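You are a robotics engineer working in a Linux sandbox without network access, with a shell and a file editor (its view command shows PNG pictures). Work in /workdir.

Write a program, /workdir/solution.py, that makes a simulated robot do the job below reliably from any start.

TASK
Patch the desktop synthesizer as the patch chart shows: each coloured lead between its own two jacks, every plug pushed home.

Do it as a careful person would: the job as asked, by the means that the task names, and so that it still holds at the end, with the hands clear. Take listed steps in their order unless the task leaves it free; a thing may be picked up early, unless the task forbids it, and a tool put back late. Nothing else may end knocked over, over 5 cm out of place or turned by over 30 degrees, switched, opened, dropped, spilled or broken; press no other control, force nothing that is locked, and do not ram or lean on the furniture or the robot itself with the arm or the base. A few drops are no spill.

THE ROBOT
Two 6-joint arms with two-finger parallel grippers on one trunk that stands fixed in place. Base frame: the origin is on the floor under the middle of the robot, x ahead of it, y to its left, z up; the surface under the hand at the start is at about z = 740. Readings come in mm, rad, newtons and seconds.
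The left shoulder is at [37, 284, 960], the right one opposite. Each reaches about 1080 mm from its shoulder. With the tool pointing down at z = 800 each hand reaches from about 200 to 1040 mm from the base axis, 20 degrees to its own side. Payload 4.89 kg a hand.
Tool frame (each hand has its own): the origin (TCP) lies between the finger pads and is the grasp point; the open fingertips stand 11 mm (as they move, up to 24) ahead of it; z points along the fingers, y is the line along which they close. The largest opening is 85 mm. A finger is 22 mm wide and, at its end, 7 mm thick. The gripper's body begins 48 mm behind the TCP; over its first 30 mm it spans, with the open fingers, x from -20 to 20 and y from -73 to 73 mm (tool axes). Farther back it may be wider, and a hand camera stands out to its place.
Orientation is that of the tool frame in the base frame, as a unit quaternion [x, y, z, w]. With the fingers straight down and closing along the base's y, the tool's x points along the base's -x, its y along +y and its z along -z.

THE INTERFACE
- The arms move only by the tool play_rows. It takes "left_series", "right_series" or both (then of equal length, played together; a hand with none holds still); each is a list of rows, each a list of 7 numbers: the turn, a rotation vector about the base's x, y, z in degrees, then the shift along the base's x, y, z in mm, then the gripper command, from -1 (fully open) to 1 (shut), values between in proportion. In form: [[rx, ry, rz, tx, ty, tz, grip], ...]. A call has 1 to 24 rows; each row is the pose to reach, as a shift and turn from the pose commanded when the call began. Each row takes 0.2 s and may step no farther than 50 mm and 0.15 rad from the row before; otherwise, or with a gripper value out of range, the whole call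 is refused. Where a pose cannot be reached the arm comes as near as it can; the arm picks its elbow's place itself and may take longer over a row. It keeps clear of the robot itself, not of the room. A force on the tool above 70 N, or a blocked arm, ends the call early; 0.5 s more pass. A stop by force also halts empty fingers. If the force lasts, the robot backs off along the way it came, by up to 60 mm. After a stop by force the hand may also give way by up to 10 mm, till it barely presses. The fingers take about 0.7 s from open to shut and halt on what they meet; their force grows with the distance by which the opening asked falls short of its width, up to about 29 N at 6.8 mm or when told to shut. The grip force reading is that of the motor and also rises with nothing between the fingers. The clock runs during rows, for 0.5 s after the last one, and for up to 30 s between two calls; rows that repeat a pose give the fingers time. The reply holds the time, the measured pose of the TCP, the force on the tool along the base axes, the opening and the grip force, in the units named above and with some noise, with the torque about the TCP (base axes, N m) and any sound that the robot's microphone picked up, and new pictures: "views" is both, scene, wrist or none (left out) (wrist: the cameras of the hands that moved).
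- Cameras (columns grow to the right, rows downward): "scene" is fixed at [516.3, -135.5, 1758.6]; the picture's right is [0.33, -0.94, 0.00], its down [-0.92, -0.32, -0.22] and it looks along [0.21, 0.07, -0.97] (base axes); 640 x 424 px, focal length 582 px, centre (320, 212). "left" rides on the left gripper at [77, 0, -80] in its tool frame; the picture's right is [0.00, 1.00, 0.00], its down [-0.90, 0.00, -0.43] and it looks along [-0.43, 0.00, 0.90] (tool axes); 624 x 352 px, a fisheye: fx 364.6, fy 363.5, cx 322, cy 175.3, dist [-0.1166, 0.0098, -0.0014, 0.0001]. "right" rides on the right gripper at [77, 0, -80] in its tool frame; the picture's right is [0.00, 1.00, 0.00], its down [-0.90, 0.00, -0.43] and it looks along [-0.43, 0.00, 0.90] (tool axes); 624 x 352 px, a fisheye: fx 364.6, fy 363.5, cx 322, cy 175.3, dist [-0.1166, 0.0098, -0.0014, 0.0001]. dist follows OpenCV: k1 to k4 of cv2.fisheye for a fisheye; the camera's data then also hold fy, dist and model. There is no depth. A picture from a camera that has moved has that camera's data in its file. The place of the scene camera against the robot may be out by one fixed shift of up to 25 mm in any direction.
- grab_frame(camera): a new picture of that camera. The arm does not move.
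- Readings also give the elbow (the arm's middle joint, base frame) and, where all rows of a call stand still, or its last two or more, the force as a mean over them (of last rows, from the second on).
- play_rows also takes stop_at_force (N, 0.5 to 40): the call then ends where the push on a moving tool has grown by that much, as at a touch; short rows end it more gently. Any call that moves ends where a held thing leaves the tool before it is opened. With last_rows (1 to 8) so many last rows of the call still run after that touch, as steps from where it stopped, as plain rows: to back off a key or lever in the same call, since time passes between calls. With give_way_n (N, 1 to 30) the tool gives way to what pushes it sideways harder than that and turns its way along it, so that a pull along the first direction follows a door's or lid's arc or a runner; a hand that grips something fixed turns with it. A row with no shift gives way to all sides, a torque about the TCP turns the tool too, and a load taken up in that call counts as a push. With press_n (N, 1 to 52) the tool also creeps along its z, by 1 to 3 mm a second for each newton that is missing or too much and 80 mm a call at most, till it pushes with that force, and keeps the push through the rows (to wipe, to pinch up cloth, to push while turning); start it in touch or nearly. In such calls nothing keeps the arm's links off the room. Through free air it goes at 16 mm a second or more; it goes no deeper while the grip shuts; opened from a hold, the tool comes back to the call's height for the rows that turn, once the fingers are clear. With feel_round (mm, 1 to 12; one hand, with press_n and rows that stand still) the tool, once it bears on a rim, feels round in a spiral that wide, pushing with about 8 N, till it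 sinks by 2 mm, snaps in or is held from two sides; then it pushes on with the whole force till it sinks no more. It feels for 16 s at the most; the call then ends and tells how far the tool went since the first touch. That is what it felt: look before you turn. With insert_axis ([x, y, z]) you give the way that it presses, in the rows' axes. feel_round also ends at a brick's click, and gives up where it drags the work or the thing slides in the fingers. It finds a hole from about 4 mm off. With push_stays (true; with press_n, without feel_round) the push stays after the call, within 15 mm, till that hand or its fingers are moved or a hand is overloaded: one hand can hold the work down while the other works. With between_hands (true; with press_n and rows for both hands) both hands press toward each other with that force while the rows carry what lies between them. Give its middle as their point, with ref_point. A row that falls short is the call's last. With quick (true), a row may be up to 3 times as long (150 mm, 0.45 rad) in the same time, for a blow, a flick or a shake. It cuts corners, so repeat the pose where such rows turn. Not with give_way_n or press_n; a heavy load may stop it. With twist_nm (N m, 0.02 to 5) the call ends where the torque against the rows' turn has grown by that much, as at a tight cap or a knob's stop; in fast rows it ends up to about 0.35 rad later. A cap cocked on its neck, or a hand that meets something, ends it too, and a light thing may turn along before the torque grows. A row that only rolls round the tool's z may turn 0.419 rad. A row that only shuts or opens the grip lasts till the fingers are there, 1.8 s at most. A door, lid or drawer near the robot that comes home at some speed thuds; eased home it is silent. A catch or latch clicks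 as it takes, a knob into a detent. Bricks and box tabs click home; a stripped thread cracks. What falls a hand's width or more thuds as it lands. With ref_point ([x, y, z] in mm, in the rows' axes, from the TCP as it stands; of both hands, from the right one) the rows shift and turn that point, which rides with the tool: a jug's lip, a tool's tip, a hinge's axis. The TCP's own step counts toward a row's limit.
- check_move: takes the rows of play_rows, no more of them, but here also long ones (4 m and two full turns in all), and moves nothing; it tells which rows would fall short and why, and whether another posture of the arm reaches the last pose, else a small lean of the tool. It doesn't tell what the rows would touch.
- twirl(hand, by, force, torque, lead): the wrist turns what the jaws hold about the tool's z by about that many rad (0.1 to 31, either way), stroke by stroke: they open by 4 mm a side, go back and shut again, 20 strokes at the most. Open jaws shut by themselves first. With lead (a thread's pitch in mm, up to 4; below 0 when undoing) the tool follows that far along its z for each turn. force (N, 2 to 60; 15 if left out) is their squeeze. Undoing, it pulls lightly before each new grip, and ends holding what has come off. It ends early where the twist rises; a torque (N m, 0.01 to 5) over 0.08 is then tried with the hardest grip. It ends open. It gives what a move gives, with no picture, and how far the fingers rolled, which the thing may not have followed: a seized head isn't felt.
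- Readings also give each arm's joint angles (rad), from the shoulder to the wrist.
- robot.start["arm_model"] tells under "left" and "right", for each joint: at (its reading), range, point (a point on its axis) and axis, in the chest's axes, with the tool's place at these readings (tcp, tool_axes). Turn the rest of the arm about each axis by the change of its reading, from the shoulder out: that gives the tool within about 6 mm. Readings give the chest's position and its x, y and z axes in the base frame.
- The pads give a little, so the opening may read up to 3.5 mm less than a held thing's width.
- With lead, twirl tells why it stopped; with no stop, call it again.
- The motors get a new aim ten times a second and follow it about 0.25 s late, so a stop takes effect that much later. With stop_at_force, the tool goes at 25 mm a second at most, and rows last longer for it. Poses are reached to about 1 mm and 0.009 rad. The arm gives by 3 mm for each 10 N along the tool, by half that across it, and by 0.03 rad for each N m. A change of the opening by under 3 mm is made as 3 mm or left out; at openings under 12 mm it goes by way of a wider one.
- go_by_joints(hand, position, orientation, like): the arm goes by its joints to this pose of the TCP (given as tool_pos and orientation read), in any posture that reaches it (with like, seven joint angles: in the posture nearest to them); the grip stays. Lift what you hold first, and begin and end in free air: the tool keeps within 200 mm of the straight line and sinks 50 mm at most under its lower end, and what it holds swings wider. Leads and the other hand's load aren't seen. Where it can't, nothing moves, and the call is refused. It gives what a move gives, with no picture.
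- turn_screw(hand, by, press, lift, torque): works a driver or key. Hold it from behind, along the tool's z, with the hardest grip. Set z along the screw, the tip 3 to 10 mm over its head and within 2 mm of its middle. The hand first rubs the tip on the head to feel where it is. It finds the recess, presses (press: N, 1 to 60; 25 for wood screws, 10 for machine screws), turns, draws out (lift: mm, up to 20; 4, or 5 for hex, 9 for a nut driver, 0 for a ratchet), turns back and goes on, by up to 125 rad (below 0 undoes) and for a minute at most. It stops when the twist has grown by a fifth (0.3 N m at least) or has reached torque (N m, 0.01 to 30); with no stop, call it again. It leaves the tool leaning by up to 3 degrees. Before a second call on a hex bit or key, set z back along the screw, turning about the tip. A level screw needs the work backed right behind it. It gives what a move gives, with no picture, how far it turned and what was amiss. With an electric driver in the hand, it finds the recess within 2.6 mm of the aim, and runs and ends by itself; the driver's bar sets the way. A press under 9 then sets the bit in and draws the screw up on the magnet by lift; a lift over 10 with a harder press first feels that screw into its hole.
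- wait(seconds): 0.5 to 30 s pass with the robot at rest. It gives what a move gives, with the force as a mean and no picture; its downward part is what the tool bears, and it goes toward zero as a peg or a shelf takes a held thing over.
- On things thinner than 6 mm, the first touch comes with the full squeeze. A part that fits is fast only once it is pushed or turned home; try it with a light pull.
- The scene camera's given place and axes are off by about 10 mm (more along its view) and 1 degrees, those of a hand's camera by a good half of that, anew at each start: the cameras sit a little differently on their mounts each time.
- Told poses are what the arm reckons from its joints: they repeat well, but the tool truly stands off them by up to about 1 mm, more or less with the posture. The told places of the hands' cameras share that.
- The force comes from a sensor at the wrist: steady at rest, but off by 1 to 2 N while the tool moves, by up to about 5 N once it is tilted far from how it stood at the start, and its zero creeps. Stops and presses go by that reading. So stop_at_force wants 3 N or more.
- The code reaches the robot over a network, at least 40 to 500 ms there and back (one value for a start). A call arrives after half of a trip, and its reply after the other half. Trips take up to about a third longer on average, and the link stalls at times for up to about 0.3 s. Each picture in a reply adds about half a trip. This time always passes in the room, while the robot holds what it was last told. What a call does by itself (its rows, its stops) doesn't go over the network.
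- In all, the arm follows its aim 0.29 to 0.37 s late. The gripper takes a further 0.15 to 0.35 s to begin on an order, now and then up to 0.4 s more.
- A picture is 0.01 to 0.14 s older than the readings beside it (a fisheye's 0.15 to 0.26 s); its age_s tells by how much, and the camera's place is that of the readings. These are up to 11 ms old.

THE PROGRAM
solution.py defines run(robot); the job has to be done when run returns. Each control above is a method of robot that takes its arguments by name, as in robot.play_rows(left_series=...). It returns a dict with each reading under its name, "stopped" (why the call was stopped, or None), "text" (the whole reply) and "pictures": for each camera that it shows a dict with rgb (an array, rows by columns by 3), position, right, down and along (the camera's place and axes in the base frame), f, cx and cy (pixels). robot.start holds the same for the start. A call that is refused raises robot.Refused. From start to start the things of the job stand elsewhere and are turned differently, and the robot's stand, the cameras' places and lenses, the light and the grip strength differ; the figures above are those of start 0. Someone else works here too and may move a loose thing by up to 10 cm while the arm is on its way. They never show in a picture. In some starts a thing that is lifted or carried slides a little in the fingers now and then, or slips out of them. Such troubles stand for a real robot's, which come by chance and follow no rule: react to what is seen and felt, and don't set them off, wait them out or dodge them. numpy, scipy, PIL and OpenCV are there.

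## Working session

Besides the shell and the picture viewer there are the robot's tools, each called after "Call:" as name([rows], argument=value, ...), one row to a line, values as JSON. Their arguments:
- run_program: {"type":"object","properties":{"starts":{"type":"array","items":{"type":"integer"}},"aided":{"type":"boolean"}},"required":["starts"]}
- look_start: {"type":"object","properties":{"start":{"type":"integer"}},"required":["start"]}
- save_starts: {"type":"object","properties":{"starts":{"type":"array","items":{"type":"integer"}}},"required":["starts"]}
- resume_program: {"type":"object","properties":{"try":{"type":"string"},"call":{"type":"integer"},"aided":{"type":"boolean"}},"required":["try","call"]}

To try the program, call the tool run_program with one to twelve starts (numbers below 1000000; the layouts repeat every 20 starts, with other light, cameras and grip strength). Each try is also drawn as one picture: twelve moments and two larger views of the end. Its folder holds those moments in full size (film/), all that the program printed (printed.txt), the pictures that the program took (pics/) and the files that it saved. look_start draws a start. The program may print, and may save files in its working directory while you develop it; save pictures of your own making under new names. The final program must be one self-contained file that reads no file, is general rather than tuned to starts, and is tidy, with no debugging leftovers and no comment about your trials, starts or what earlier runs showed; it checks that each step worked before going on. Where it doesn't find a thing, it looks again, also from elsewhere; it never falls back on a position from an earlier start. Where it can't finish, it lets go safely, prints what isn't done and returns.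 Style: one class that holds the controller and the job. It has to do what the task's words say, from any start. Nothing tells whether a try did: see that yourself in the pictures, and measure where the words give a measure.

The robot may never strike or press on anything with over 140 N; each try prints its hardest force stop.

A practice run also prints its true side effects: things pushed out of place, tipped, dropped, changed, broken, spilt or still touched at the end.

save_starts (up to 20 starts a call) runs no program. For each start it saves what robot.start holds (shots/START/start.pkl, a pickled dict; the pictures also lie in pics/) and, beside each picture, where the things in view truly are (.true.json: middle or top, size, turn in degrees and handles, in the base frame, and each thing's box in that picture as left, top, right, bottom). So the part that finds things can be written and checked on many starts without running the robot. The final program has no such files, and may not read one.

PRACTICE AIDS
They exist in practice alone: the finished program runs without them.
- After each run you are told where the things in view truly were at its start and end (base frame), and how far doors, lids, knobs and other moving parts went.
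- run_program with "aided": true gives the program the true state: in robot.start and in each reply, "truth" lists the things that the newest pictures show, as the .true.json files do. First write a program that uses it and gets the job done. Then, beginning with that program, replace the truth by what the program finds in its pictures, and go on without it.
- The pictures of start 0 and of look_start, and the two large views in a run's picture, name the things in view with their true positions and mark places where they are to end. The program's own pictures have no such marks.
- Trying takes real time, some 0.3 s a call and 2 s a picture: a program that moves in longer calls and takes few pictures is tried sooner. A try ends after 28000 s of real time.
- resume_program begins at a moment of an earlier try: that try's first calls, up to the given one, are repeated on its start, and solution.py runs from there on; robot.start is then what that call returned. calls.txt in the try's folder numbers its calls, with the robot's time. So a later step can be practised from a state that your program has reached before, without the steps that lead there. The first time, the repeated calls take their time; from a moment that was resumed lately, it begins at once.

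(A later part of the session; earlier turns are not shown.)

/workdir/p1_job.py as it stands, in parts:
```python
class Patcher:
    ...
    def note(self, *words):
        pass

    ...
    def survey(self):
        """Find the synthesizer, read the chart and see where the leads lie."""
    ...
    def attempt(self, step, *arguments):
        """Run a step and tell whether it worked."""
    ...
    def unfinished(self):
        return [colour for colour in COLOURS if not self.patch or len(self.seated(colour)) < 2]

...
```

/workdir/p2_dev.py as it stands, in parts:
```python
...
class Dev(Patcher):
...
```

View /workdir/tmp/a.png

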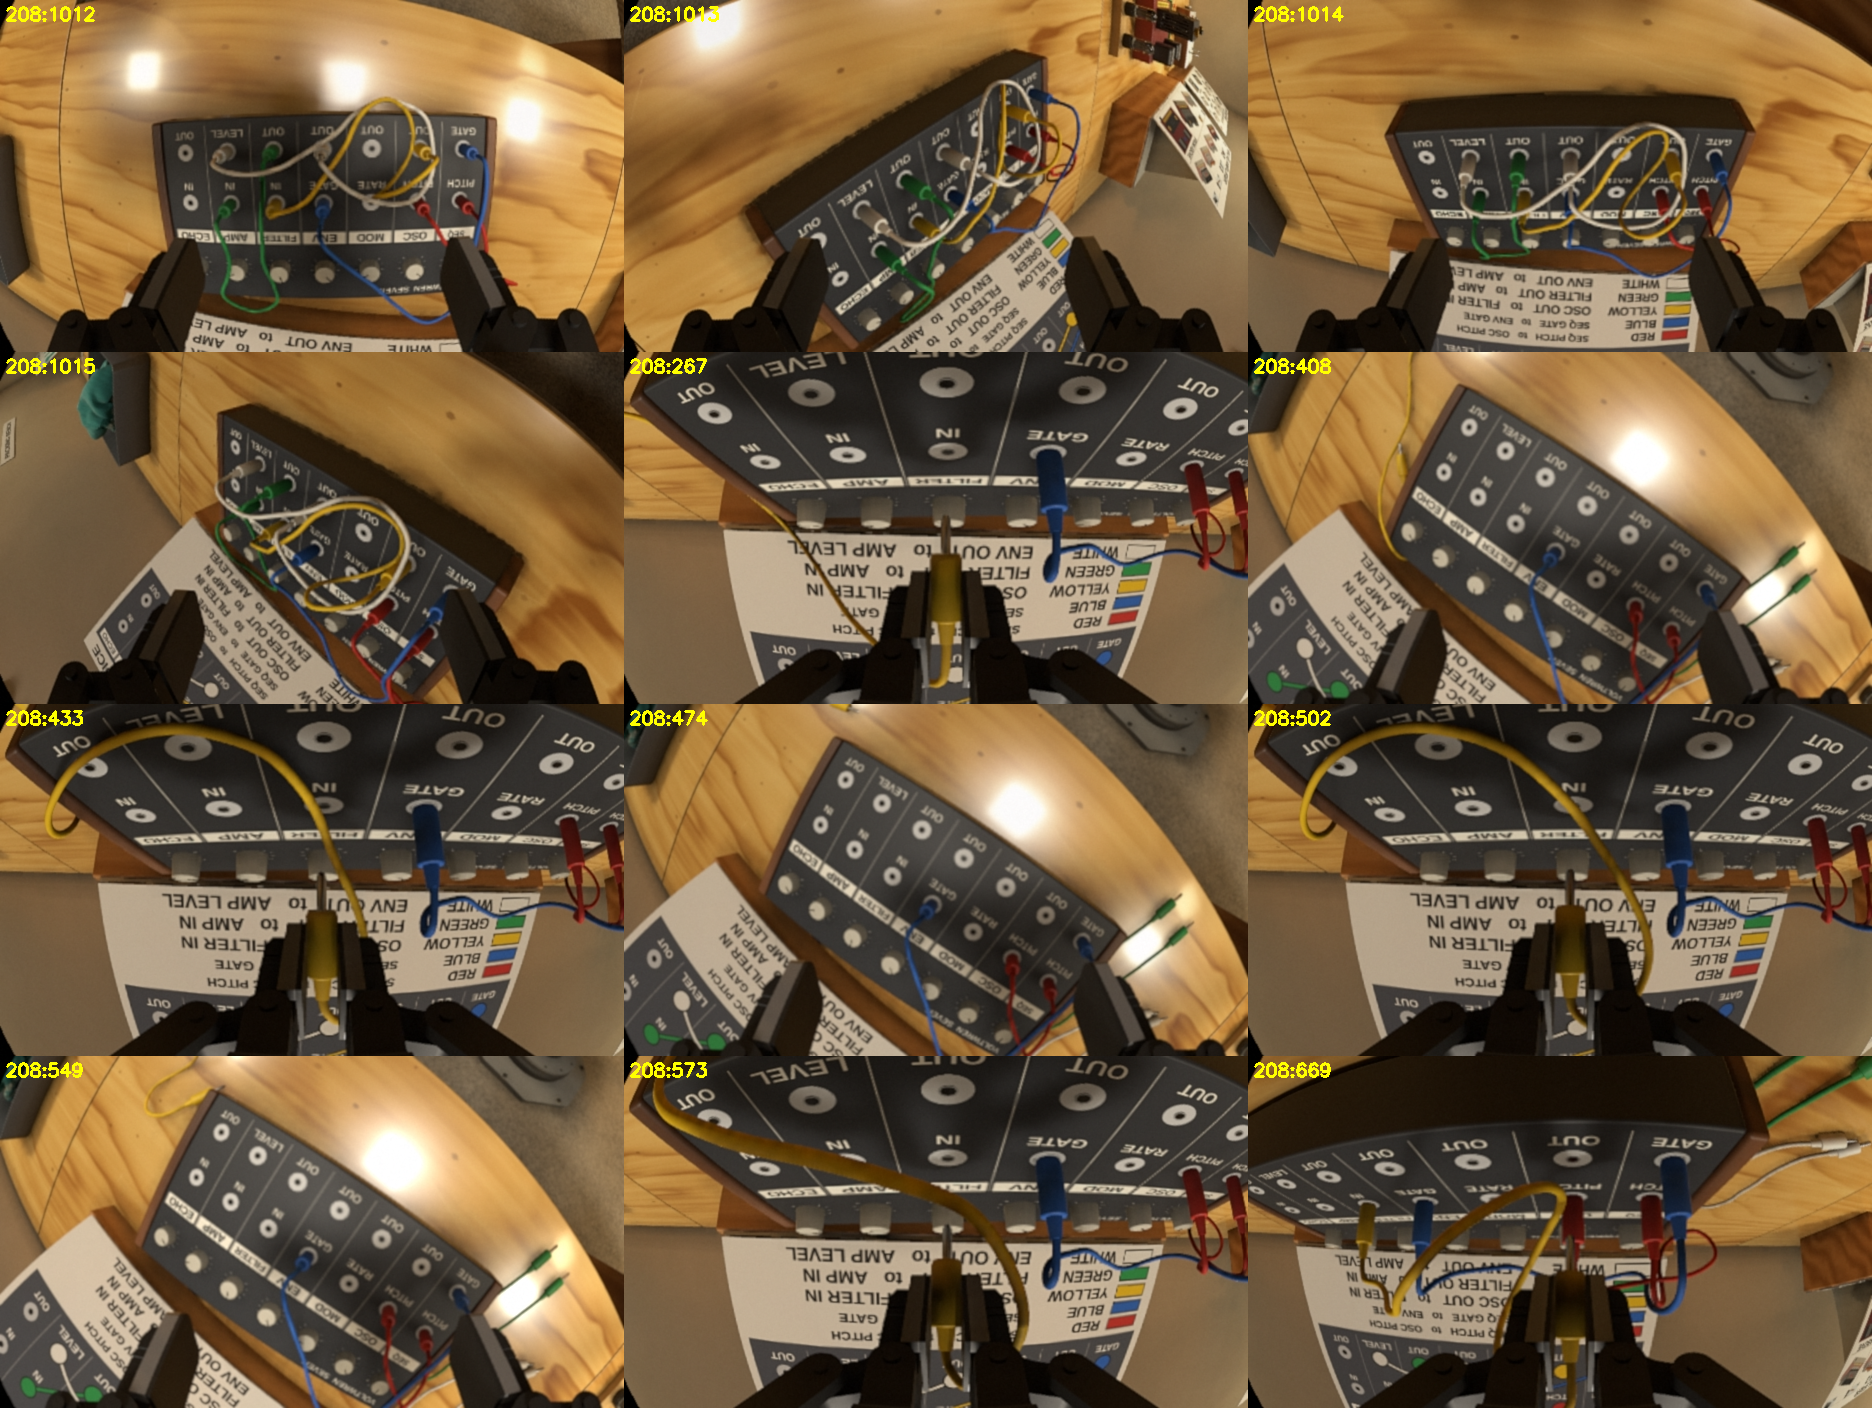

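```bash
cd /workdir && cat mk.sh && cat p2_dev.py && cat strip.py && sed -n 1,40p solution.py && sed -n 530,606p solution.py && sed -n 1058,1082p solution.py && grep -n "log\|DEBUG" p1_job.py | head -60
```

```text
cat p0_head.py p1_job.py > job.py; cat job.py p2_dev.py > solution.py; python3 -c "import solution"


# ---- development hooks ----
import pickle, time, traceback, os
LIMIT=12
np.set_printoptions(precision=2, suppress=True, linewidth=200)
def fmt(w):
    if isinstance(w, SimpleNamespace):
        if hasattr(w,'score'): return 'mid %s head %.0f el %.1f sc %.2f %s'%(w.middle.round(1),np.degrees(np.arctan2(w.pin[1],w.pin[0]))%360,np.degrees(np.arcsin(w.pin[2])),w.score,w.scores)+(' free z %.1f el %.1f sc %.2f'%(w.free.middle[2],np.degrees(np.arcsin(w.free.pin[2])),w.free.score) if hasattr(w,'free') else '')
        if hasattr(w,'slant'): return '%s slant %s depth %s side_z %.2f cost %.1f'%(w.hand,w.slant,w.depth,w.side[2],w.cost)
        if hasattr(w,'shoulder'): return 'hold %s %.1f'%(w.shoulder.round(1),np.degrees(np.arctan2(w.pin[2],w.pin[0])))
    if isinstance(w,list): return str(np.array(w))
    if isinstance(w,(float,np.floating)): return '%.2f'%w
    return str(w)
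class Spy:
    def __init__(s,r): s.r=r; s.start=r.start; s.Refused=r.Refused; s.n=0; s.truth={}; s.clock=0
    def __getattr__(s,name):
        def call(**k):
            rep=getattr(s.r,name)(**k); s.n+=1; s.clock=rep.get('clock',s.clock)
            if rep.get('truth') is not None: s.truth=rep['truth']
            return rep
        return call
class Dev(Patcher):
    def __init__(s,robot):
        super().__init__(Spy(robot)); s.f=open('notes.txt','w'); s.nv=0; os.makedirs('views',exist_ok=True)
    def note(s,*words):
        if words[0]=='seat' and s.robot.truth:
            h=[h for h in HANDS if s.hold[h]][0]; s.robot.grab_frame(camera=h); T=[x for x in s.robot.truth if 'plug' in x['name']]
            if T: x=min(T,key=lambda x:length(x['centre']-s.pose(h)[0])); words=('  seat z',x['centre'][2],'tilt',x['tilt'])
        t='[%d|%.0f|v%d] '%(s.robot.n,s.robot.clock,s.nv)+' '.join(map(fmt,words))
        p=[w for w in words if isinstance(w,SimpleNamespace) and hasattr(w,'score')]
        T=[x for x in s.robot.truth if 'plug' in x['name']]
        if p and T:
            c=p[0].shoulder-10*p[0].pin; x=min(T,key=lambda x:length(x['centre']-c)); e=c-x['centre']
            t+=' || %s along %.1f side %.1f z %.1f tilt %s'%(x['name'][:3],e@p[0].pin,np.cross(p[0].pin,e)[2],e[2],x['tilt'])
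        s.f.write(t+'\n'); s.f.flush()
    def view(s,hand,distance):
        v=super().view(hand,distance); s.nv+=1
        d=SimpleNamespace(**{k:x for k,x in vars(v).items() if k!='told'}); d.hand=hand; d.tool=s.pose(hand); d.truth=s.robot.truth; d.hold=s.hold[hand]; d.synth=s.synth; d.call=s.robot.n; d.opening=s.readings[hand+'_opening']; d.plugged=set(s.plugged); d.chart=s.chart
        pickle.dump(d,open('views/%03d.pkl'%s.nv,'wb')); return v
    def attempt(s,step,*a):
        try: step(*a)
        except KeyboardInterrupt: raise
        except Exception as e:
            if not isinstance(e,RuntimeError): s.note(traceback.format_exc())
            s.note('TROUBLE',step.__name__,e); s.troubles=getattr(s,'troubles',0)+1; print(str(e)[:50])
            if s.troubles>=LIMIT: raise KeyboardInterrupt('too many')
            return False
        return True
    def play(s,hand,poses,rest=0,picture=False,**o):
        try: r=super().play(hand,poses,rest,picture,**o)
        except RuntimeError as e: s.note('PLAY',e); raise
        if picture and s.hold[hand] is not None:
            T=[x for x in s.robot.truth if 'plug' in x['name']]; tcp,ax=s.pose(hand); h=s.hold[hand]
            if T:
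                c=tcp+ax@(h.shoulder-10*h.pin); x=min(T,key=lambda x:length(x['centre']-c))
                s.note('    held truth',x['name'][:3],'true-est',np.array(x['centre'])-c,'tilt',x['tilt'],'yaw',x['yaw'],'est tilt %.1f'%np.degrees(np.arccos(abs((ax@h.pin)[2]))),'open',s.readings[hand+'_opening'])
        return r
    def advance(s,colour):
        pickle.dump({k:getattr(s,k) for k in ('mount','cast','synth','chart','patch','plugged','lying','first_place','opening')},open('state_%d.pkl'%s.robot.n,'wb'))
        s.note('==== advance',colour)
        return super().advance(colour)
def run(robot):
    d=Dev(robot); t=time.time()
    try: d.work()
    except BaseException: d.note(traceback.format_exc()); print(traceback.format_exc()[-60:])
    print('clock',d.robot.clock,'real',round(time.time()-t))
"""job.py -> final.py without the development notes"""
import re, ast
s = open('job.py').read()
s = s.replace('''    def note(self, *words):
        pass

''', '')
s = re.sub(r'^ *(if best\[0\] < -3.*: )?self\.note\(.*\n', '', s, flags=re.M)
s = re.sub(r'^.*# dev\n', '', s, flags=re.M)
s = s.replace('best = (-np.inf, None, None)', 'best = (-np.inf, None)').replace('best = (lack, path, (over, back))', 'best = (lack, path)')
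assert 'note' not in s
ast.parse(s)
open('final.py', 'w').write(s)
print(len(s.splitlines()), 'lines')
for i, l in enumerate(s.splitlines(), 1):
    if len(l) > 120: print(i, len(l), l)
"""Patch the desktop synthesizer as its chart shows. Lengths are in mm, forces in N, angles in degrees."""
from itertools import combinations, permutations, product
from types import SimpleNamespace

import cv2
import numpy as np
from scipy.optimize import least_squares, minimize
from scipy.spatial.transform import Rotation

HANDS = ("left", "right")
SIDE, OTHER = {"left": 1.0, "right": -1.0}, {"left": "right", "right": "left"}
UP, LEVEL = np.array([0.0, 0.0, 1.0]), np.array([1.0, 1.0, 0.0])
TOOL_DOWN = np.diag([-1.0, 1.0, -1.0])
CAMERA_AT = np.array([77.0, 0.0, -80.0])
CAMERA_AXES = Rotation.from_euler("YZ", [-25.5, 90], degrees=True).as_matrix()
WIDE, NARROW, TIGHT, LOOSE, SLIT, SHUT = 85.0, 24.0, 18.5, 15.5, 8.0, 0.0
FINGER_TIP, FINGER_HALF = 24.3, 11.0

TABLE = 740.0
SYNTH_HALF = np.array([90.0, 162.0, 25.0])
JACKS = list(product(range(7), range(2)))
JACK_AT = np.array([[-12.0 - 48.0 * row, 42.0 * (3 - column), 0.0] for column, row in JACKS])
CHART_LEAN = 30.0
CHART_DOTS = np.array([[0.0, 55.4 * (3 - column), 203.5 - 63.5 * row] for column, row in JACKS])
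FEET = np.array([[x, y, -50.0] for x in (-65, 65) for y in (-125, 125)])
DESK_HALF, DESK_DEPTH = 490.0, 352.0  # how far the desk reaches beside and before the chart

COLOURS = ("red", "blue", "yellow", "green", "white")
PIN, BODY, BOOT, PLUG_RADIUS = 14.0, 24.0, 10.0, 5.9
LOOP = 205.0  # how far a lead that is folded in two reaches behind its plugs
SPAN = 340.0  # how far apart a lead's plugs may be held
TETHER = 250.0  # how far a loose plug may lie from the jack that the lead's other end goes to
HANG = 345.0  # how far a lead hangs below the plug by which it is held
PECKS = [(0, 0)] + [(way * x, y) for x, y in ((1.4, 0), (2.8, 0), (4.2, 0), (0.7, 1.3), (0.7, -1.3),
                                              (2.1, 1.3), (2.1, -1.3), (5.6, 0)) for way in (-1, 1)]
SWEEPS = (None, 180, 90, 270, 150)  # for each try at a jack, the side from which it is swept beforehand
SLANTS_TO_PLUG, SLANTS_TO_MOVE = (50, 45, 55, 60, 39, 33, 27), (10, 0, 20, -10, 30, -20, 40, 50, 60)


# Geometry
class Patcher:
    """Drives the two arms and does the job. A step that fails raises RuntimeError and is tried afresh."""

    def __init__(self, robot):
        self.robot = robot
        self.readings = dict(robot.start)
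        chest, chest_axes = np.array(robot.start["chest position"]), np.array(robot.start["chest axes"]).T
        self.shoulder = {hand: chest + chest_axes @ [60, 420 * SIDE[hand], 0] for hand in HANDS}
        self.aim = {hand: self.pose(hand) for hand in HANDS}
        self.opening = dict.fromkeys(HANDS, WIDE)
        self.hold = dict.fromkeys(HANDS)
        self.mount = dict.fromkeys(HANDS, np.zeros(6))
        self.cast = dict.fromkeys(HANDS, np.ones(3, np.float32))
        self.synth = self.chart = None
        self.patch = {}
        self.plugged = set()
        self.strayed = set()
        self.proud = {}
        self.lying = {colour: [] for colour in COLOURS}
        self.mistaken = {colour: [] for colour in COLOURS}
        self.blocked = {colour: [] for colour in COLOURS}
        self.laid = {colour: [] for colour in COLOURS}
        self.desk_views = []
        self.failures = 0
        self.first_place = self.taken_from = self.anchor = None

    # Readings and plain moves

    def pose(self, hand):
        return (np.array(self.readings[hand + "_tool_pos"], float),
                Rotation.from_quat(self.readings[hand + "_orientation"]).as_matrix())

    def force(self, hand):
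        return np.array(self.readings.get(hand + "_mean force", self.readings[hand + "_contact_force"]), float)

    def send(self, series, **options):
        """One call of rows, given as a list of poses for each hand that moves; gives the reply's text."""
        for hand, poses in series.items():
            (tcp, axes), grip = self.aim[hand], 1 - 2 * self.opening[hand] / WIDE
            options[hand + "_series"] = [[*np.degrees(rotvec(a @ axes.T)).tolist(), *(p - tcp).tolist(), grip]
                                         for p, a in poses]
        try:
            self.readings = dict(self.robot.play_rows(**options))
        except self.robot.Refused as refusal:
            raise RuntimeError(f"a move was refused ({refusal})") from refusal
        if self.readings["stopped"] or any(length(self.pose(h)[0] - poses[-1][0]) > 30 for h, poses in series.items()):
            self.aim.update({hand: self.pose(hand) for hand in series})
            raise RuntimeError(f"a move fell short ({self.readings['stopped']})")
        self.aim.update({hand: poses[-1] for hand, poses in series.items()})
        return self.readings["text"]

    def play(self, hand, poses, rest=0, picture=False, rows=24, **options):
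        """Run the hand through poses, one a row and so many rows a call, and rest for some rows at the last."""
        poses = list(poses) + list(poses[-1:]) * rest
        heard = ""
        while poses:
            part, poses = poses[:rows], poses[rows:]
            heard += self.send({hand: part}, **options, **({"views": "wrist"} if picture and not poses else {}))
        return heard

    def glide(self, hand, goal, step=20, **options):
        """Move straight to a pose."""
        tcp, axes = self.aim[hand]
        spin = rotvec(goal[1] @ axes.T)
        count = int(max(1, np.ceil(length(goal[0] - tcp) / step), np.ceil(length(spin) / 0.12)))
        shares = np.arange(1, count + 1) / count
        return self.play(hand, [(tcp + (goal[0] - tcp) * k, from_rotvec(spin * k) @ axes) for k in shares], **options)

    def shift(self, hand, by, step=20, **options):
        return self.glide(hand, (self.aim[hand][0] + by, self.aim[hand][1]), step, **options)

    def set_fingers(self, hand, opening):
        self.opening[hand] = opening
        self.play(hand, [self.aim[hand]], rest=3)

    # What stands in the way

            # Moved along its own line, the plug would draw its neighbour after it.
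            self.laid[colour] += [plug.middle + by * plug.pin for by in range(-100, 101, 50)]
        self.shift(hand, 30 * UP, 10, stop_at_force=20)

    def spread_fingers(self, hand):
        """Open the fingers as far as there is room, to push away what one of them has come down on."""
        boxes = self.room()[1:] + self.standing_plugs()
        free = [width for width in (35, 45, 55) if min(self.margins(hand, [self.aim[hand]], width, boxes)[1:]) > 0]
        self.set_fingers(hand, max(free, default=self.opening[hand]))

    def grips_something(self, hand):
        return self.readings[hand + "_opening"] > 1

    def grips_plug(self, hand):
        return abs(self.readings[hand + "_opening"] - 2 * PLUG_RADIUS) < 1.8

    def let_go(self, hand):
        """Open the fingers a little and draw the hand back."""
        self.set_fingers(hand, NARROW)
        self.hold[hand] = None
        self.shift(hand, 25 * unit(0.2 * UP - self.aim[hand][1][:, 2]), 10)
        self.withdraw(hand)

    # Laying a plug down
```

```bash
cd /workdir && grep -n "self.note" p1_job.py | cut -c1-200 | tail -30; cmp p0_head.py tmp/p0_v12.py; cmp p1_job.py tmp/p1_v12.py; ls runs/041_start186 runs/043_start186; tail -5 runs/043_start186/printed.txt; sed -n 1,60p p4_watch.py
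```

```text
185:                self.note("caught", self.aim[hand][0] - start[0], self.force(hand))
205:        if best[0] < -3 or self.hold[hand] is not None: self.note("    route", best[0], best[2])
316:                self.note("relocated", self.synth, follow_synth(view, pose, index, pixels), len(index))
330:            self.note("calibrated", hand, mount, synth, good)
344:                self.note("chart", *found)
378:            self.note("  candidate", colour, plug)
427:            self.note("  both ways", *fits)
440:        self.note("examined", colour, closer)
507:        self.note("last look", colour, final)
512:        self.note("  cable offset", cable_offset(sights, plug))
518:        self.note("grasp", grasp, grasp.opening)
530:        self.note("down", self.pose(hand)[0] - tcp, self.force(hand) - unloaded, self.readings[hand + "_opening"])
540:        self.note("closed", self.readings[hand + "_opening"], self.hold[hand], grasp.hold)
650:                self.note("place", place.middle, k * 30, "bare", 0, "rating", rating[i, k], "cost", cost[i, k])
705:        self.note("pull clear", colour, self.within_reach(hand, self.hanging_pose(hand, below + 330 * UP, below))[0])
728:            self.note("swing", self.within_reach(hand, self.hanging_pose(hand, point, point))[0] - self.hanging_pose(hand, point, point)[0])
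744:        self.note("draw", far, clear.sum())
765:        self.note("free from foot", loop_distance(plugs, feet), by, loop_distance(plugs, feet + by))
833:        self.note("registered", index, fit.x, fit.fun)
842:        self.note("insert", colour, JACKS[jack], "yaw", yaw)
860:        self.note("  press", np.array([*offset, 0.0]), goal, "tip", [0, 0, tip[2] - site.mouth[2]], "force", (self.force(site.hand) - site.unloaded) @ site.axes, "snap" in heard)
873:        self.note("  felt", depths)
884:        self.note("  sweep", heading, [5 * len(ray) - 5 for ray in rays])
920:                    self.note("seat")
954:            self.note("  pushed", depth, home)
959:                self.note("seat")
1074:        self.note("inspected", sorted(self.plugged), np.bincount(bare, minlength=14))
1092:        self.note("surveyed", {colour: [plug.middle.round() for plug in plugs] for colour, plugs in self.lying.items()})
runs/041_start186:
calls.txt
film
film.png
pics
printed.txt
solution.py

runs/043_start186:
calls.txt
film
film.png
pics
printed.txt
solution.py
[695.  89. 885.] [-0.3  1.1  1.4] [(801.0, 0)]
[704.  88. 874.] [0.5 0.3 0.6] [(801.0, 0)]
[714.  88. 863.] [-0.4  0.3  1.1] [(801.0, 0)]
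[714.  88. 855.] [0.  0.7 0.8] [(801.0, 0)]
[715.  88. 846.] [0.3 0.6 1.3] [(801.0, 0)]


# ---- shake experiment ----
def run(robot):
    D=Dev(robot); vars(D).update(pickle.load(open('/workdir/runs/026_start89/state_123.pkl','rb')))
    a=np.radians(50.1); hand='left'
    D.hold[hand]=SimpleNamespace(shoulder=np.array([2.7,0,33.5]),pin=np.array([np.cos(a),0,np.sin(a)]),taken_at=D.pose(hand)); D.opening[hand]=SHUT
    def show(t):
        D.robot.grab_frame(camera='scene')
        print(t,D.pose(hand)[0].round(),[(x['name'][0]+x['name'].split()[1][0],*[int(c) for c in x['centre']]) for x in D.robot.truth if x['name'][:3] in('whi','blu')])
    at=np.array([690.,310,D.synth[2]+80])
    D.travel(hand,D.within_reach(hand,D.hanging_pose(hand,at,at)),30); show('up')
    tcp,axes=D.aim[hand]
    for k in range(4):
        D.play(hand,[(tcp-d*UP,axes) for d in (90,0)*5],rest=4,quick=True); show('vert')
    for k in range(3):
        D.play(hand,[(tcp+d*np.array([0,1,0]),axes) for d in (40,-40)*5+(0,)],rest=6,quick=True); show('side')
```

```bash
cd /workdir && cat p0_head.py p1_job.py > job.py && cat > tmp/p5_one.py <<'E'


# ---- one lead only ----
def run(robot):
    d=Dev(robot); t=time.time()
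    try:
        d.survey()
        for k in range(4):
            if 'yellow' not in d.unfinished() or time.time()-t>600: break
            if not d.attempt(d.advance,'yellow'): d.attempt(d.recover,'yellow')
    except BaseException: d.note(traceback.format_exc()); print(traceback.format_exc()[-60:])
    print('clock',d.robot.clock,'real',round(time.time()-t))
E
cat job.py p2_dev.py tmp/p5_one.py > solution.py && python3 -c "import solution"
```

```text
(no output)
```

Call:
run_program(starts=[208], aided=true)

```text
start 208: the program ran to its end; ended at 382 s after 127 calls; force stops 0; side effects: none; picture: runs/045_start208/film.png
truly, at the start (base frame, mm): red synth lead middle [779.0, -327.0, 742.0]; red mini plug middle [661.0, -308.0, 746.0], turned 91.0 degrees; red mini plug middle [661.0, -348.0, 746.0], turned 91.0 degrees; blue synth lead middle [907.0, 150.0, 742.0]; blue mini plug middle [789.0, 169.0, 746.0], turned 90.0 degrees; blue mini plug middle [789.0, 129.0, 746.0], turned 90.0 degrees; yellow synth lead middle [923.0, -378.0, 742.0]; yellow mini plug middle [803.0, -373.0, 746.0], turned 97.0 degrees; yellow mini plug middle [808.0, -413.0, 746.0], turned 97.0 degrees; green synth lead middle [772.0, 90.0, 742.0]; green mini plug middle [659.0, 130.0, 746.0], turned 80.0 degrees; green mini plug middle [652.0, 91.0, 746.0], turned 80.0 degrees; white synth lead middle [810.0, 193.0, 742.0]; white mini plug middle [706.0, 227.0, 746.0], turned 63.0 degrees; white mini plug middle [688.0, 191.0, 746.0], turned 63.0 degrees; valve middle [731.0, 420.0, 791.0], turned -90.0 degrees
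truly, at the end (base frame, mm): red synth lead middle [779.0, -327.0, 742.0]; red mini plug middle [661.0, -308.0, 746.0], turned 91.0 degrees; red mini plug middle [661.0, -348.0, 746.0], turned 91.0 degrees; blue synth lead middle [907.0, 150.0, 742.0]; blue mini plug middle [789.0, 169.0, 746.0], turned 90.0 degrees; blue mini plug middle [789.0, 129.0, 746.0], turned 90.0 degrees; yellow synth lead middle [834.0, -62.0, 820.0]; yellow mini plug middle [747.0, -19.0, 800.0], turned 12.0 degrees; yellow mini plug middle [812.0, -136.0, 800.0], turned -91.0 degrees; green synth lead middle [772.0, 90.0, 742.0]; green mini plug middle [659.0, 130.0, 746.0], turned 80.0 degrees; green mini plug middle [652.0, 91.0, 746.0], turned 80.0 degrees; white synth lead middle [810.0, 193.0, 742.0]; white mini plug middle [706.0, 227.0, 746.0], turned 63.0 degrees; white mini plug middle [688.0, 191.0, 746.0], turned 63.0 degrees; desktop synthesizer middle [818.0, -93.0, 772.0], turned -82.0 degrees
a move fell short (stopped in row 1 (right hand): 
clock 382.1 real 772
```

```bash
cd /workdir && cp tmp/final_v12.py solution.py && cut -c1-220 runs/045_start208/notes.txt; uptime; nproc
```

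```text
[2|6|v1] relocated [821.67 -70.12 790.     8.5 ] [819.48 -92.69 790.     7.67] 14
[5|16|v4] calibrated left [-1.28 -4.29  7.27 -0.44  0.23 -0.27] [818.14 -93.68 790.79   8.21] True
[6|21|v5] chart [ 954.56 -101.47    0.09] {'red': [0, 2], 'blue': [1, 6], 'yellow': [3, 8], 'green': [9, 10], 'white': [7, 11]}
[8|29|v6] relocated [818.14 -93.68 790.79   8.21] [817.22 -93.13 790.79   8.83] 14
[11|38|v9] calibrated right [-0.12  2.19 -3.24  0.18 -0.11  0.43] [818.71 -93.58 789.5    8.45] True
[14|47|v12]   candidate red mid [ 664.7 -348.7  745.9] head 181 el 0.0 sc 0.86 [0.91 0.83 0.78] free z 744.2 el 1.1 sc 0.91 || red along -1.7 side 0.8 z -0.1 tilt 90
[14|47|v12]   candidate red mid [ 664.1 -308.9  745.9] head 181 el 0.0 sc 0.85 [0.9  0.84 0.76] free z 744.3 el 1.6 sc 0.90 || red along -1.1 side 1.0 z -0.1 tilt 90
[14|47|v12]   candidate red mid [ 710.5 -307.9  745.9] head 1 el 0.0 sc 0.36 [0.37 0.35 0.32] free z 741.5 el -5.9 sc 0.37 || red along 51.5 side -1.0 z -0.1 tilt 90
[14|47|v12]   candidate red mid [ 746.4 -307.   745.9] head 2 el 0.0 sc 0.31 [0.35 0.35 0.23] free z 741.0 el -1.3 sc 0.35 || yel along -51.9 side 68.3 z -0.1 tilt 90
[14|47|v12]   candidate yellow mid [ 813.  -412.4  745.9] head 188 el 0.0 sc 0.80 [0.84 0.72 0.79] free z 744.5 el 1.9 sc 0.83 || yel along -3.1 side 0.1 z -0.1 tilt 90
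[14|47|v12]   candidate yellow mid [ 807.9 -372.8  745.9] head 188 el 0.0 sc 0.80 [0.83 0.72 0.81] free z 745.1 el 3.6 sc 0.83 || yel along -2.9 side 0.5 z -0.1 tilt 90
[14|47|v12]   candidate yellow mid [ 797.8 -395.2  788.6] head 188 el 7.8 sc 0.49 [0.32 0.56 0.56] || yel along 15.5 side -18.8 z 42.9 tilt 90
[14|47|v12]   candidate yellow mid [ 866.7 -405.7  745.9] head 6 el 0.0 sc 0.38 [0.41 0.32 0.39] free z 740.8 el -6.9 sc 0.40 || yel along 61.2 side 0.9 z -0.1 tilt 90
[14|47|v12]   candidate yellow mid [ 925.7 -398.1  745.9] head 4 el 0.0 sc 0.37 [0.4  0.38 0.32] free z 738.7 el -8.9 sc 0.41 || yel along 120.4 side 7.6 z -0.1 tilt 90
[14|47|v12]   candidate yellow mid [ 984.  -399.2  729.5] head 178 el 33.5 sc 0.42 [0.47 0.   0.19] || yel along -153.5 side -15.5 z -15.4 tilt 90
[14|47|v12]   candidate white mid [ 607.8 -424.7  774.1] head 283 el -63.4 sc 0.71 [0.65 0.71 0.  ] || red along 5.3 side -30.7 z 26.3 tilt 90
[14|47|v12]   candidate white mid [ 604.4 -423.9  775.7] head 113 el 58.9 sc 0.62 [0.53 0.64 0.  ] || red along 2.9 side 42.2 z 31.4 tilt 90
[14|47|v12]   candidate white mid [ 606.9 -424.2  785.1] head 254 el 77.8 sc 0.58 [0.63 0.5  0.  ] || red along 58.9 side -6.6 z 41.1 tilt 90
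[14|47|v12]   candidate white mid [ 793.8 -416.1  742.2] head 165 el 53.1 sc 0.35 [0.7  0.25 0.22] || yel along 6.7 side 4.0 z -2.2 tilt 90
[14|47|v12]   candidate white mid [ 611.1 -435.2  772.6] head 66 el 48.2 sc 0.48 [0.58 0.19 0.  ] || red along -44.7 side 7.3 z 28.1 tilt 90
[14|47|v12]   candidate white mid [ 786.4 -375.4  746.1] head 180 el 62.2 sc 0.28 [0.34 0.29 0.2 ] || yel along 9.8 side 1.1 z 1.8 tilt 90
[14|47|v12]   candidate white mid [ 645.5 -306.1  741. ] head 98 el -57.8 sc 0.25 [0.19 0.13 0.57] || red along 8.4 side 8.1 z -6.7 tilt 90
[14|47|v12]   candidate white mid [ 642.6 -351.   743. ] head 32 el 15.1 sc 0.12 [0.16 0.06 0.11] || red along -15.3 side 7.1 z -2.5 tilt 90
[18|67|v15]   candidate blue mid [793.  168.2 745.9] head 181 el 0.0 sc 0.75 [0.74 0.75 0.71] free z 747.9 el 6.0 sc 0.76 || blu along -2.0 side 0.9 z -0.1 tilt 90
[18|67|v15]   candidate blue mid [792.8 128.  745.9] head 180 el 0.0 sc 0.72 [0.69 0.76 0.66] free z 748.3 el 10.7 sc 0.75 || blu along -1.8 side 1.1 z -0.1 tilt 90
[18|67|v15]   candidate green mid [662.3 129.2 745.9] head 170 el 0.0 sc 0.84 [0.84 0.83 0.8 ] free z 747.2 el 2.6 sc 0.85 || gre along -1.4 side 0.2 z -0.1 tilt 90
[18|67|v15]   candidate green mid [655.3  89.7 745.9] head 170 el 0.0 sc 0.84 [0.85 0.86 0.76] free z 747.1 el -0.3 sc 0.85 || gre along -1.5 side 0.7 z -0.1 tilt 90
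[18|67|v15]   candidate white mid [691.  189.1 745.9] head 153 el 0.0 sc 0.83 [0.81 0.84 0.79] free z 747.9 el 2.0 sc 0.87 || whi along -1.5 side 0.3 z -0.1 tilt 90
[18|67|v15]   candidate white mid [765.4 171.  745.9] head 1 el 0.0 sc 0.60 [0.6  0.57 0.58] free z 744.0 el -2.4 sc 0.60 || blu along -21.5 side 2.5 z -0.1 tilt 90
[18|67|v15]   candidate white mid [765.4 170.6 745.9] head 360 el 0.0 sc 0.59 [0.6  0.57 0.58] free z 744.3 el -0.2 sc 0.60 || blu along -21.6 side 1.6 z -0.1 tilt 90
[18|67|v15]   candidate white mid [766.4 170.6 745.9] head 0 el 0.0 sc 0.59 [0.59 0.57 0.57] free z 744.7 el 1.2 sc 0.60 || blu along -20.6 side 1.7 z -0.1 tilt 90
[18|67|v15]   candidate white mid [951.6 169.5 741.1] head 357 el -17.8 sc 0.58 [0.58 0.6  0.51] || blu along 158.0 side 9.7 z -5.5 tilt 90
[18|67|v15]   candidate white mid [955.  170.3 739.9] head 359 el -22.7 sc 0.55 [0.62 0.6  0.43] || blu along 157.4 side 5.0 z -6.9 tilt 90
[18|67|v15]   candidate white mid [931.7 170.1 744.8] head 181 el 15.2 sc 0.55 [0.6  0.51 0.51] || blu along -136.0 side 0.5 z -0.6 tilt 90
[18|67|v15]   candidate white mid [888.7 178.6 747.1] head 242 el 15.2 sc 0.51 [0.52 0.49 0.49] || blu along -51.3 side 80.4 z 1.6 tilt 90
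[18|67|v15]   candidate white mid [957.6 168.1 739.4] head 351 el -28.5 sc 0.52 [0.42 0.55 0.5 ] || blu along 151.7 side 22.0 z -7.6 tilt 90
[18|67|v15]   candidate white mid [732.4 171.2 742.4] head 342 el -15.2 sc 0.46 [0.45 0.43 0.48] || whi along 49.6 side -5.0 z -4.2 tilt 90
[18|67|v15] surveyed {'red': [array([ 665., -349.,  746.]), array([ 664., -309.,  746.])], 'blue': [array([793., 168., 746.]), array([793., 128., 746.])], 'yellow': [array([ 813., -412.,  746.]), array([ 808., -373.,  74
[18|67|v15] ==== advance yellow
[22|84|v18]   candidate yellow mid [ 812.8 -412.7  745.9] head 187 el 0.0 sc 0.85 [0.86 0.79 0.84] free z 745.3 el 2.6 sc 0.87 || yel along -2.8 side 0.3 z -0.1 tilt 90
[22|84|v18]   candidate yellow mid [ 807.7 -373.1  745.9] head 188 el 0.0 sc 0.85 [0.85 0.81 0.81] free z 745.2 el 3.0 sc 0.88 || yel along -2.7 side 0.7 z -0.1 tilt 90
[22|84|v18]   candidate yellow mid [ 986.7 -390.8  745.9] head 15 el 0.0 sc 0.37 [0.35 0.34 0.38] free z 738.4 el -13.0 sc 0.39 || yel along 180.4 side -24.8 z -0.1 tilt 90
[22|84|v18]   candidate yellow mid [ 923.9 -399.2  745.9] head 5 el 0.0 sc 0.36 [0.42 0.31 0.32] free z 739.5 el -8.1 sc 0.39 || yel along 118.7 side 4.5 z -0.1 tilt 90
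[22|84|v18]   candidate yellow mid [ 868.1 -406.   745.9] head 6 el 0.0 sc 0.36 [0.43 0.28 0.35] free z 741.3 el -6.7 sc 0.37 || yel along 62.6 side 0.3 z -0.1 tilt 90
[22|84|v18]   candidate yellow mid [ 870.6 -364.5  745.9] head 8 el 0.0 sc 0.33 [0.4  0.27 0.32] free z 740.6 el -7.2 sc 0.35 || yel along 70.1 side -0.8 z -0.1 tilt 90
[24|94|v20]   both ways mid [ 807.3 -373.4  745.9] head 187 el 0.0 sc 0.81 [0.86 0.74] free z 745.7 el 2.4 sc 0.84 mid [ 808.9 -373.2  745.9] head 7 el 0.0 sc 0.63 [0.67 0.57] free z 745.8 el -3.1 sc 0.64 || yel along -2
[25|97|v21]   both ways mid [ 807.5 -373.4  745.9] head 187 el 0.0 sc 0.88 [0.87 0.86] free z 745.9 el 2.0 sc 0.90 mid [ 808.8 -373.3  745.9] head 7 el 0.0 sc 0.70 [0.67 0.72] free z 746.0 el -2.9 sc 0.71 || yel along -2
[25|97|v21] examined yellow mid [ 807.5 -373.4  745.9] head 187 el 0.0 sc 0.88 [0.87 0.86] free z 745.9 el 2.0 sc 0.90 || yel along -2.4 side 1.0 z -0.1 tilt 90
[25|97|v21] grasp right slant 27 depth 5 side_z 0.00 cost -3.6 24.00
[26|100|v22] last look yellow mid [ 807.4 -373.4  745.9] head 187 el 0.0 sc 0.88 [0.86 0.87 0.85] free z 745.9 el 2.1 sc 0.89 || yel along -2.3 side 1.0 z -0.1 tilt 90
[26|100|v22]   cable offset [ 0. -0.  0.]
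[28|104|v22] down [-0.05 -0.56 -0.05] [ 0.5  -0.27  0.36] 24.10
[29|106|v22] closed 11.60 hold [10.5  0.  29.5] 26.9 hold [10.5  0.  29.7] 27.0
[30|108|v22] place [ 727.04 -395.33  745.9 ] 180 bare 0 rating 1.00 cost 11.15
[30|108|v22]     route 0.00 (0, 0)
[34|131|v22] PLAY a move fell short (stopped in row 1 (right hand): the held thing left the tool; the commanded pose is now the measured one)
[34|131|v22] TROUBLE advance a move fell short (stopped in row 1 (right hand): the held thing left the tool; the commanded pose is now the measured one)
[37|140|v23] relocated [818.71 -93.58 789.5    8.45] [818.68 -93.89 789.5    8.24] 14
[37|140|v23] ==== advance yellow
[41|153|v26]   candidate yellow mid [ 834.3 -416.6  745.9] head 247 el 0.0 sc 0.87 [0.86 0.84 0.86] free z 746.6 el 3.6 sc 0.88 || yel along -1.1 side 1.2 z -0.1 tilt 90
[41|153|v26]   candidate yellow mid [ 882.6 -393.   746.6] head 153 el 10.7 sc 0.82 [0.81 0.81 0.79] || yel along -4.3 side 0.1 z -0.0 tilt 95
[41|153|v26]   candidate yellow mid [ 827.5 -386.3  807.1] head 218 el 60.3 sc 0.54 [0.62 0.57 0.25] || yel along 46.8 side -14.2 z 62.8 tilt 90
[41|153|v26]   candidate yellow mid [ 827.3 -386.1  807.1] head 217 el 60.2 sc 0.54 [0.63 0.56 0.25] || yel along 46.9 side -14.4 z 62.8 tilt 90
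[41|153|v26]   candidate yellow mid [ 827.6 -386.3  806.9] head 218 el 60.1 sc 0.54 [0.62 0.56 0.25] || yel along 46.4 side -14.1 z 62.7 tilt 90
[41|153|v26]   candidate yellow mid [ 947.  -307.1  745.9] head 64 el 0.0 sc 0.50 [0.49 0.5  0.48] free z 744.1 el -4.5 sc 0.47 || yel along 107.3 side -26.0 z -1.1 tilt 95
[41|153|v26]   candidate yellow mid [ 951.3 -301.1  744.8] head 53 el -17.3 sc 0.49 [0.45 0.53 0.46] || yel along 113.1 side -5.7 z -2.8 tilt 95
[41|153|v26]   candidate yellow mid [ 915.2 -397.6  745.9] head 248 el 0.0 sc 0.42 [0.39 0.37 0.47] free z 744.7 el 8.0 sc 0.42 || yel along -5.1 side 38.3 z -1.1 tilt 95
[43|166|v28]   both ways mid [ 834.4 -417.1  745.9] head 247 el 0.0 sc 0.88 [0.86 0.87] free z 745.7 el 0.6 sc 0.89 mid [ 835.  -415.7  745.9] head 66 el 0.0 sc 0.67 [0.67 0.65] free z 745.6 el -0.6 sc 0.67 || yel along 
[43|166|v28] examined yellow mid [ 834.4 -417.1  745.9] head 247 el 0.0 sc 0.88 [0.86 0.87] free z 745.7 el 0.6 sc 0.89 || yel along -0.7 side 1.5 z -0.1 tilt 90
[43|166|v28] grasp right slant 50 depth 5 side_z 0.00 cost -7.5 24.00
[44|171|v29] last look yellow mid [ 834.6 -417.   745.9] head 247 el 0.0 sc 0.87 [0.86 0.85 0.82] free z 745.4 el 0.2 sc 0.87 || yel along -0.8 side 1.7 z -0.1 tilt 90
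[44|171|v29]   cable offset [ 0. -0.  0.]
[46|174|v29] down [0.44 0.37 0.55] [ 0.39 -0.97  0.49] 24.10
[47|176|v29] closed 11.20 hold [ 3.2  0.  34.2] 49.8 hold [ 3.2  0.  33.5] 50.0
[48|178|v29] draw 29.40 6
[49|181|v29] place [ 829.83 -380.25  745.9 ] 120 bare 0 rating 0.86 cost 15.80
[49|181|v29]     route 0.00 (0, 0)
[57|216|v29] insert yellow (4, 0) yaw 8.24
[57|216|v29]     route 0.00 (0, 0)
[61|235|v29]     held truth yel true-est [ 0.26  0.18 -0.56] tilt 2 yaw -91.00 est tilt 0.2 open 11.20
[61|235|v30] registered [ 4  5  6  7  8  9 10 11 12 13] [-0.05  0.09  0.3 ] [-0.57  0.73 -0.26  0.94 -0.32  0.41  0.18  0.57  0.1   0.15  0.58 -0.18 -0.35 -0.3   0.2  -0.7  -0.62 -0.48 -0.11 -1.18 -0.01  0.02  0.15]
[63|239|v30]   press [0. 0. 0.] -4 tip [0.   0.   4.26] force [0.25 0.36 0.43] False
[65|241|v30]   press [ 0.  -4.5  0. ] 4 tip [0.   0.   0.76] force [-1.37 -0.66  7.87] False
[68|245|v30]   press [0.  4.5 0. ] 4 tip [0.   0.   0.66] force [-0.47 -0.51  7.71] False
[69|247|v30]   felt [-0.76 -0.66]
[71|250|v30]   press [0. 0. 0.] 7 tip [ 0.    0.   -3.78] force [-0.1  -0.67  3.16] False
[72|251|v30]   press [0. 0. 0.] 7.50 tip [ 0.    0.   -4.14] force [0.44 0.14 3.84] False
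[73|253|v30]   press [0. 0. 0.] 11.00 tip [ 0.    0.   -7.44] force [-0.95 -0.38  6.07] False
[74|254|v30]   press [0. 0. 0.] 14.50 tip [ 0.    0.   -8.31] force [-0.16 -0.04 10.19] False
[75|256|v30]   press [0. 0. 0.] 20.50 tip [ 0.    0.   -9.59] force [-2.5  -0.69 19.18] False
[76|257|v30]   press [0. 0. 0.] 20.50 tip [  0.     0.   -15.05] force [ 0.73 -0.37 11.92] True
[77|257|v30]   seat z 800.00 tilt 1
[78|259|v30]   press [0. 0. 0.] 20.50 tip [  0.     0.   -15.05] force [0.22 0.1  8.69] False
[78|259|v30]   pushed 15.05 True
[79|260|v30]   press [0. 0. 0.] 28.05 tip [  0.     0.   -16.05] force [-1.03 -0.11 18.67] False
[80|260|v30]   seat z 800.00 tilt 0
[85|276|v30] ==== advance yellow
[88|284|v33]   candidate yellow mid [ 862.1 -375.7  745.9] head 314 el 0.0 sc 0.89 [0.88 0.85 0.86] free z 745.0 el 1.3 sc 0.91 || yel along 0.4 side 0.2 z -0.1 tilt 89
[88|284|v33]   candidate yellow mid [ 928.2 -249.1  751.6] head 46 el -31.8 sc 0.47 [0.25 0.45 0.53] || yel along 115.7 side 35.9 z 4.5 tilt 89
[88|284|v33]   candidate yellow mid [ 929.9 -246.9  750.9] head 47 el -32.6 sc 0.48 [0.24 0.44 0.54] || yel along 117.8 side 33.9 z 3.8 tilt 89
[88|284|v33]   candidate yellow mid [ 861.  -322.2  745.9] head 41 el 0.0 sc 0.39 [0.4  0.37 0.38] free z 746.5 el -2.4 sc 0.36 || yel along 36.5 side 42.6 z -0.1 tilt 89
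[88|284|v33]   candidate yellow mid [ 915.9 -262.8  757.6] head 39 el -39.7 sc 0.36 [0.25 0.37 0.41] || yel along 81.8 side 42.1 z 10.3 tilt 89
[88|284|v33]   candidate yellow mid [ 900.2 -280.3  755.8] head 37 el -42.2 sc 0.36 [0.34 0.37 0.3 ] || yel along 60.6 side 40.5 z 8.4 tilt 89
[90|295|v35]   both ways mid [ 862.  -375.8  745.9] head 314 el 0.0 sc 0.91 [0.9  0.89] free z 745.8 el 0.3 sc 0.91 mid [ 861.2 -375.   745.9] head 134 el 0.0 sc 0.71 [0.7  0.69] free z 745.7 el 1.3 sc 0.71 || yel along 
[90|295|v35] examined yellow mid [ 862.  -375.8  745.9] head 314 el 0.0 sc 0.91 [0.9  0.89] free z 745.8 el 0.3 sc 0.91 || yel along 0.5 side 0.1 z -0.1 tilt 89
[90|295|v35] grasp right slant 45 depth 5 side_z 0.00 cost -7.5 24.00
[91|300|v36] last look yellow mid [ 862.  -375.5  745.9] head 313 el 0.0 sc 0.90 [0.89 0.87 0.88] free z 745.7 el 0.4 sc 0.91 || yel along 0.3 side 0.3 z -0.1 tilt 89
[91|300|v36]   cable offset [ 0.36  0.34 -0.  ]
[93|304|v36] down [ 0.12 -0.25  0.34] [ 0.14 -0.07  0.29] 23.50
[94|306|v36] closed 11.60 hold [ 4.5  0.  33.2] 45.0 hold [ 4.9  0.  33.2] 45.0
[95|308|v36] swing [0. 0. 0.]
[95|308|v36]     route 0.00 (0, 0)
[99|327|v36] insert yellow (1, 1) yaw 8.24
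[99|327|v36]     route 0.00 (0, 0)
[102|340|v36]     held truth yel true-est [ 0.17 -0.02  0.38] tilt 0 yaw 10.00 est tilt 0.2 open 11.60
[102|340|v37] registered [0 1 2 3 4 5 6 7] [-0.03 -0.26 -0.24] [-0.38  0.33  0.04  0.39 -0.17  0.19  0.41  0.2  -0.14 -0.08  0.37 -0.32 -0.45 -0.21 -0.02 -0.59 -0.01 -0.05 -0.12]
[104|343|v37]   press [0. 0. 0.] -4 tip [0.   0.   3.85] force [-0.3  -0.95  0.5 ] False
[106|346|v37]   press [ 0.  -4.5  0. ] 4 tip [0.   0.   0.17] force [-0.96 -0.    7.61] False
[109|350|v37]   press [0.  4.5 0. ] 4 tip [0.   0.   0.37] force [-1.46 -0.66  7.49] False
[110|351|v37]   felt [-0.17 -0.37]
[112|354|v37]   press [0. 0. 0.] 7 tip [ 0.    0.   -4.55] force [-0.79 -0.49  5.45] False
[113|356|v37]   press [0. 0. 0.] 7.50 tip [ 0.    0.   -4.55] force [-0.56 -0.53  5.75] False
[114|357|v37]   press [0. 0. 0.] 11.00 tip [ 0.   0.  -7.1] force [-1.1  -0.41  5.48] False
[115|358|v37]   press [0. 0. 0.] 14.50 tip [ 0.    0.   -8.01] force [-1.76 -0.56 10.88] False
[116|360|v37]   press [0. 0. 0.] 14.50 tip [ 0.    0.   -8.01] force [-1.66 -0.53 11.14] False
[117|361|v37]   press [0. 0. 0.] 14.50 tip [ 0.    0.   -8.87] force [ 1.3  -0.36  9.85] False
[118|363|v37]   press [0. 0. 0.] 20.50 tip [  0.     0.   -13.93] force [-1.25 -0.65 12.03] True
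[119|363|v37]   seat z 800.00 tilt 2
[120|365|v37]   press [0. 0. 0.] 20.50 tip [  0.     0.   -13.93] force [-1.32 -0.64 12.  ] False
[120|365|v37]   pushed 13.93 True
[121|366|v37]   press [0. 0. 0.] 26.93 tip [  0.     0.   -15.24] force [-2.61 -1.38 21.03] False
[122|366|v37]   seat z 800.00 tilt 1
 12:28:26 up 21:09,  0 users,  load average: 0.00, 0.02, 0.05
2
```

```bash
cd /workdir && python3 - <<'E'
import cv2,numpy as np
d='runs/044_start208/pics/'
C={'1012':(290,90,470,230),'1013':(290,70,470,210),'1014':(290,100,470,240),'1015':(260,130,440,270)}
ims=[]
for n,(a,b,c,e) in C.items():
    im=cv2.imread(d+n+'_right.png')[b:e,a:c][::-1,::-1]
    ims.append(cv2.resize(im,None,fx=5,fy=5,interpolation=cv2.INTER_CUBIC))
cv2.imwrite('tmp/a.png',np.vstack([np.hstack(ims[:2]),np.hstack(ims[2:])]))
E
sed -n 610,750p runs/044_start208/calls.txt | awk '{printf "%s:%.1f ", $1, $2-p; p=$2}'
```

```text
610:1619.3 611:1.0 612:1.6 613:1.2 614:1.2 615:1.7 616:1.2 617:1.2 618:1.8 619:1.5 620:1.4 621:1.4 622:1.4 623:1.4 624:1.6 625:1.3 626:2.6 627:1.0 628:2.0 629:2.7 630:1.6 631:1.0 632:1.7 633:1.2 634:1.2 635:1.6 636:1.2 637:2.1 638:1.8 639:3.3 640:5.6 641:5.6 642:5.6 643:5.2 644:1.1 645:1.8 646:1.4 647:1.5 648:1.4 649:1.4 650:1.6 651:1.3 652:1.8 653:1.0 654:2.0 655:2.7 656:1.6 657:1.0 658:1.6 659:1.2 660:1.3 661:1.6 662:1.3 663:2.0 664:1.8 665:3.3 666:5.6 667:5.6 668:5.6 669:4.0 670:1.1 671:1.8 672:1.4 673:1.4 674:1.4 675:1.4 676:1.5 677:1.6 678:1.4 679:1.2 680:2.1 681:1.0 682:2.0 683:2.6 684:1.6 685:1.0 686:1.7 687:1.2 688:1.2 689:1.7 690:1.2 691:2.0 692:1.8 693:3.3 694:5.6 695:5.6 696:5.6 697:4.1 698:1.0 699:1.8 700:1.4 701:1.4 702:1.4 703:1.5 704:1.6 705:1.2 706:2.0 707:1.0 708:2.0 709:2.7 710:1.6 711:1.0 712:1.6 713:1.3 714:1.2 715:1.6 716:1.2 717:2.1 718:1.8 719:3.2 720:5.6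 721:5.7 722:5.6 723:4.0 724:1.0 725:1.8 726:1.5 727:1.4 728:1.4 729:1.4 730:1.5 731:1.6 732:1.6 733:1.4 734:2.5 735:1.4 736:2.9 737:7.6 738:3.1 739:2.6 740:3.5 741:2.5 742:3.0 743:4.3 744:3.4 745:3.1 746:3.3 747:1.6 748:1.8 749:2.1 750:2.0 
```

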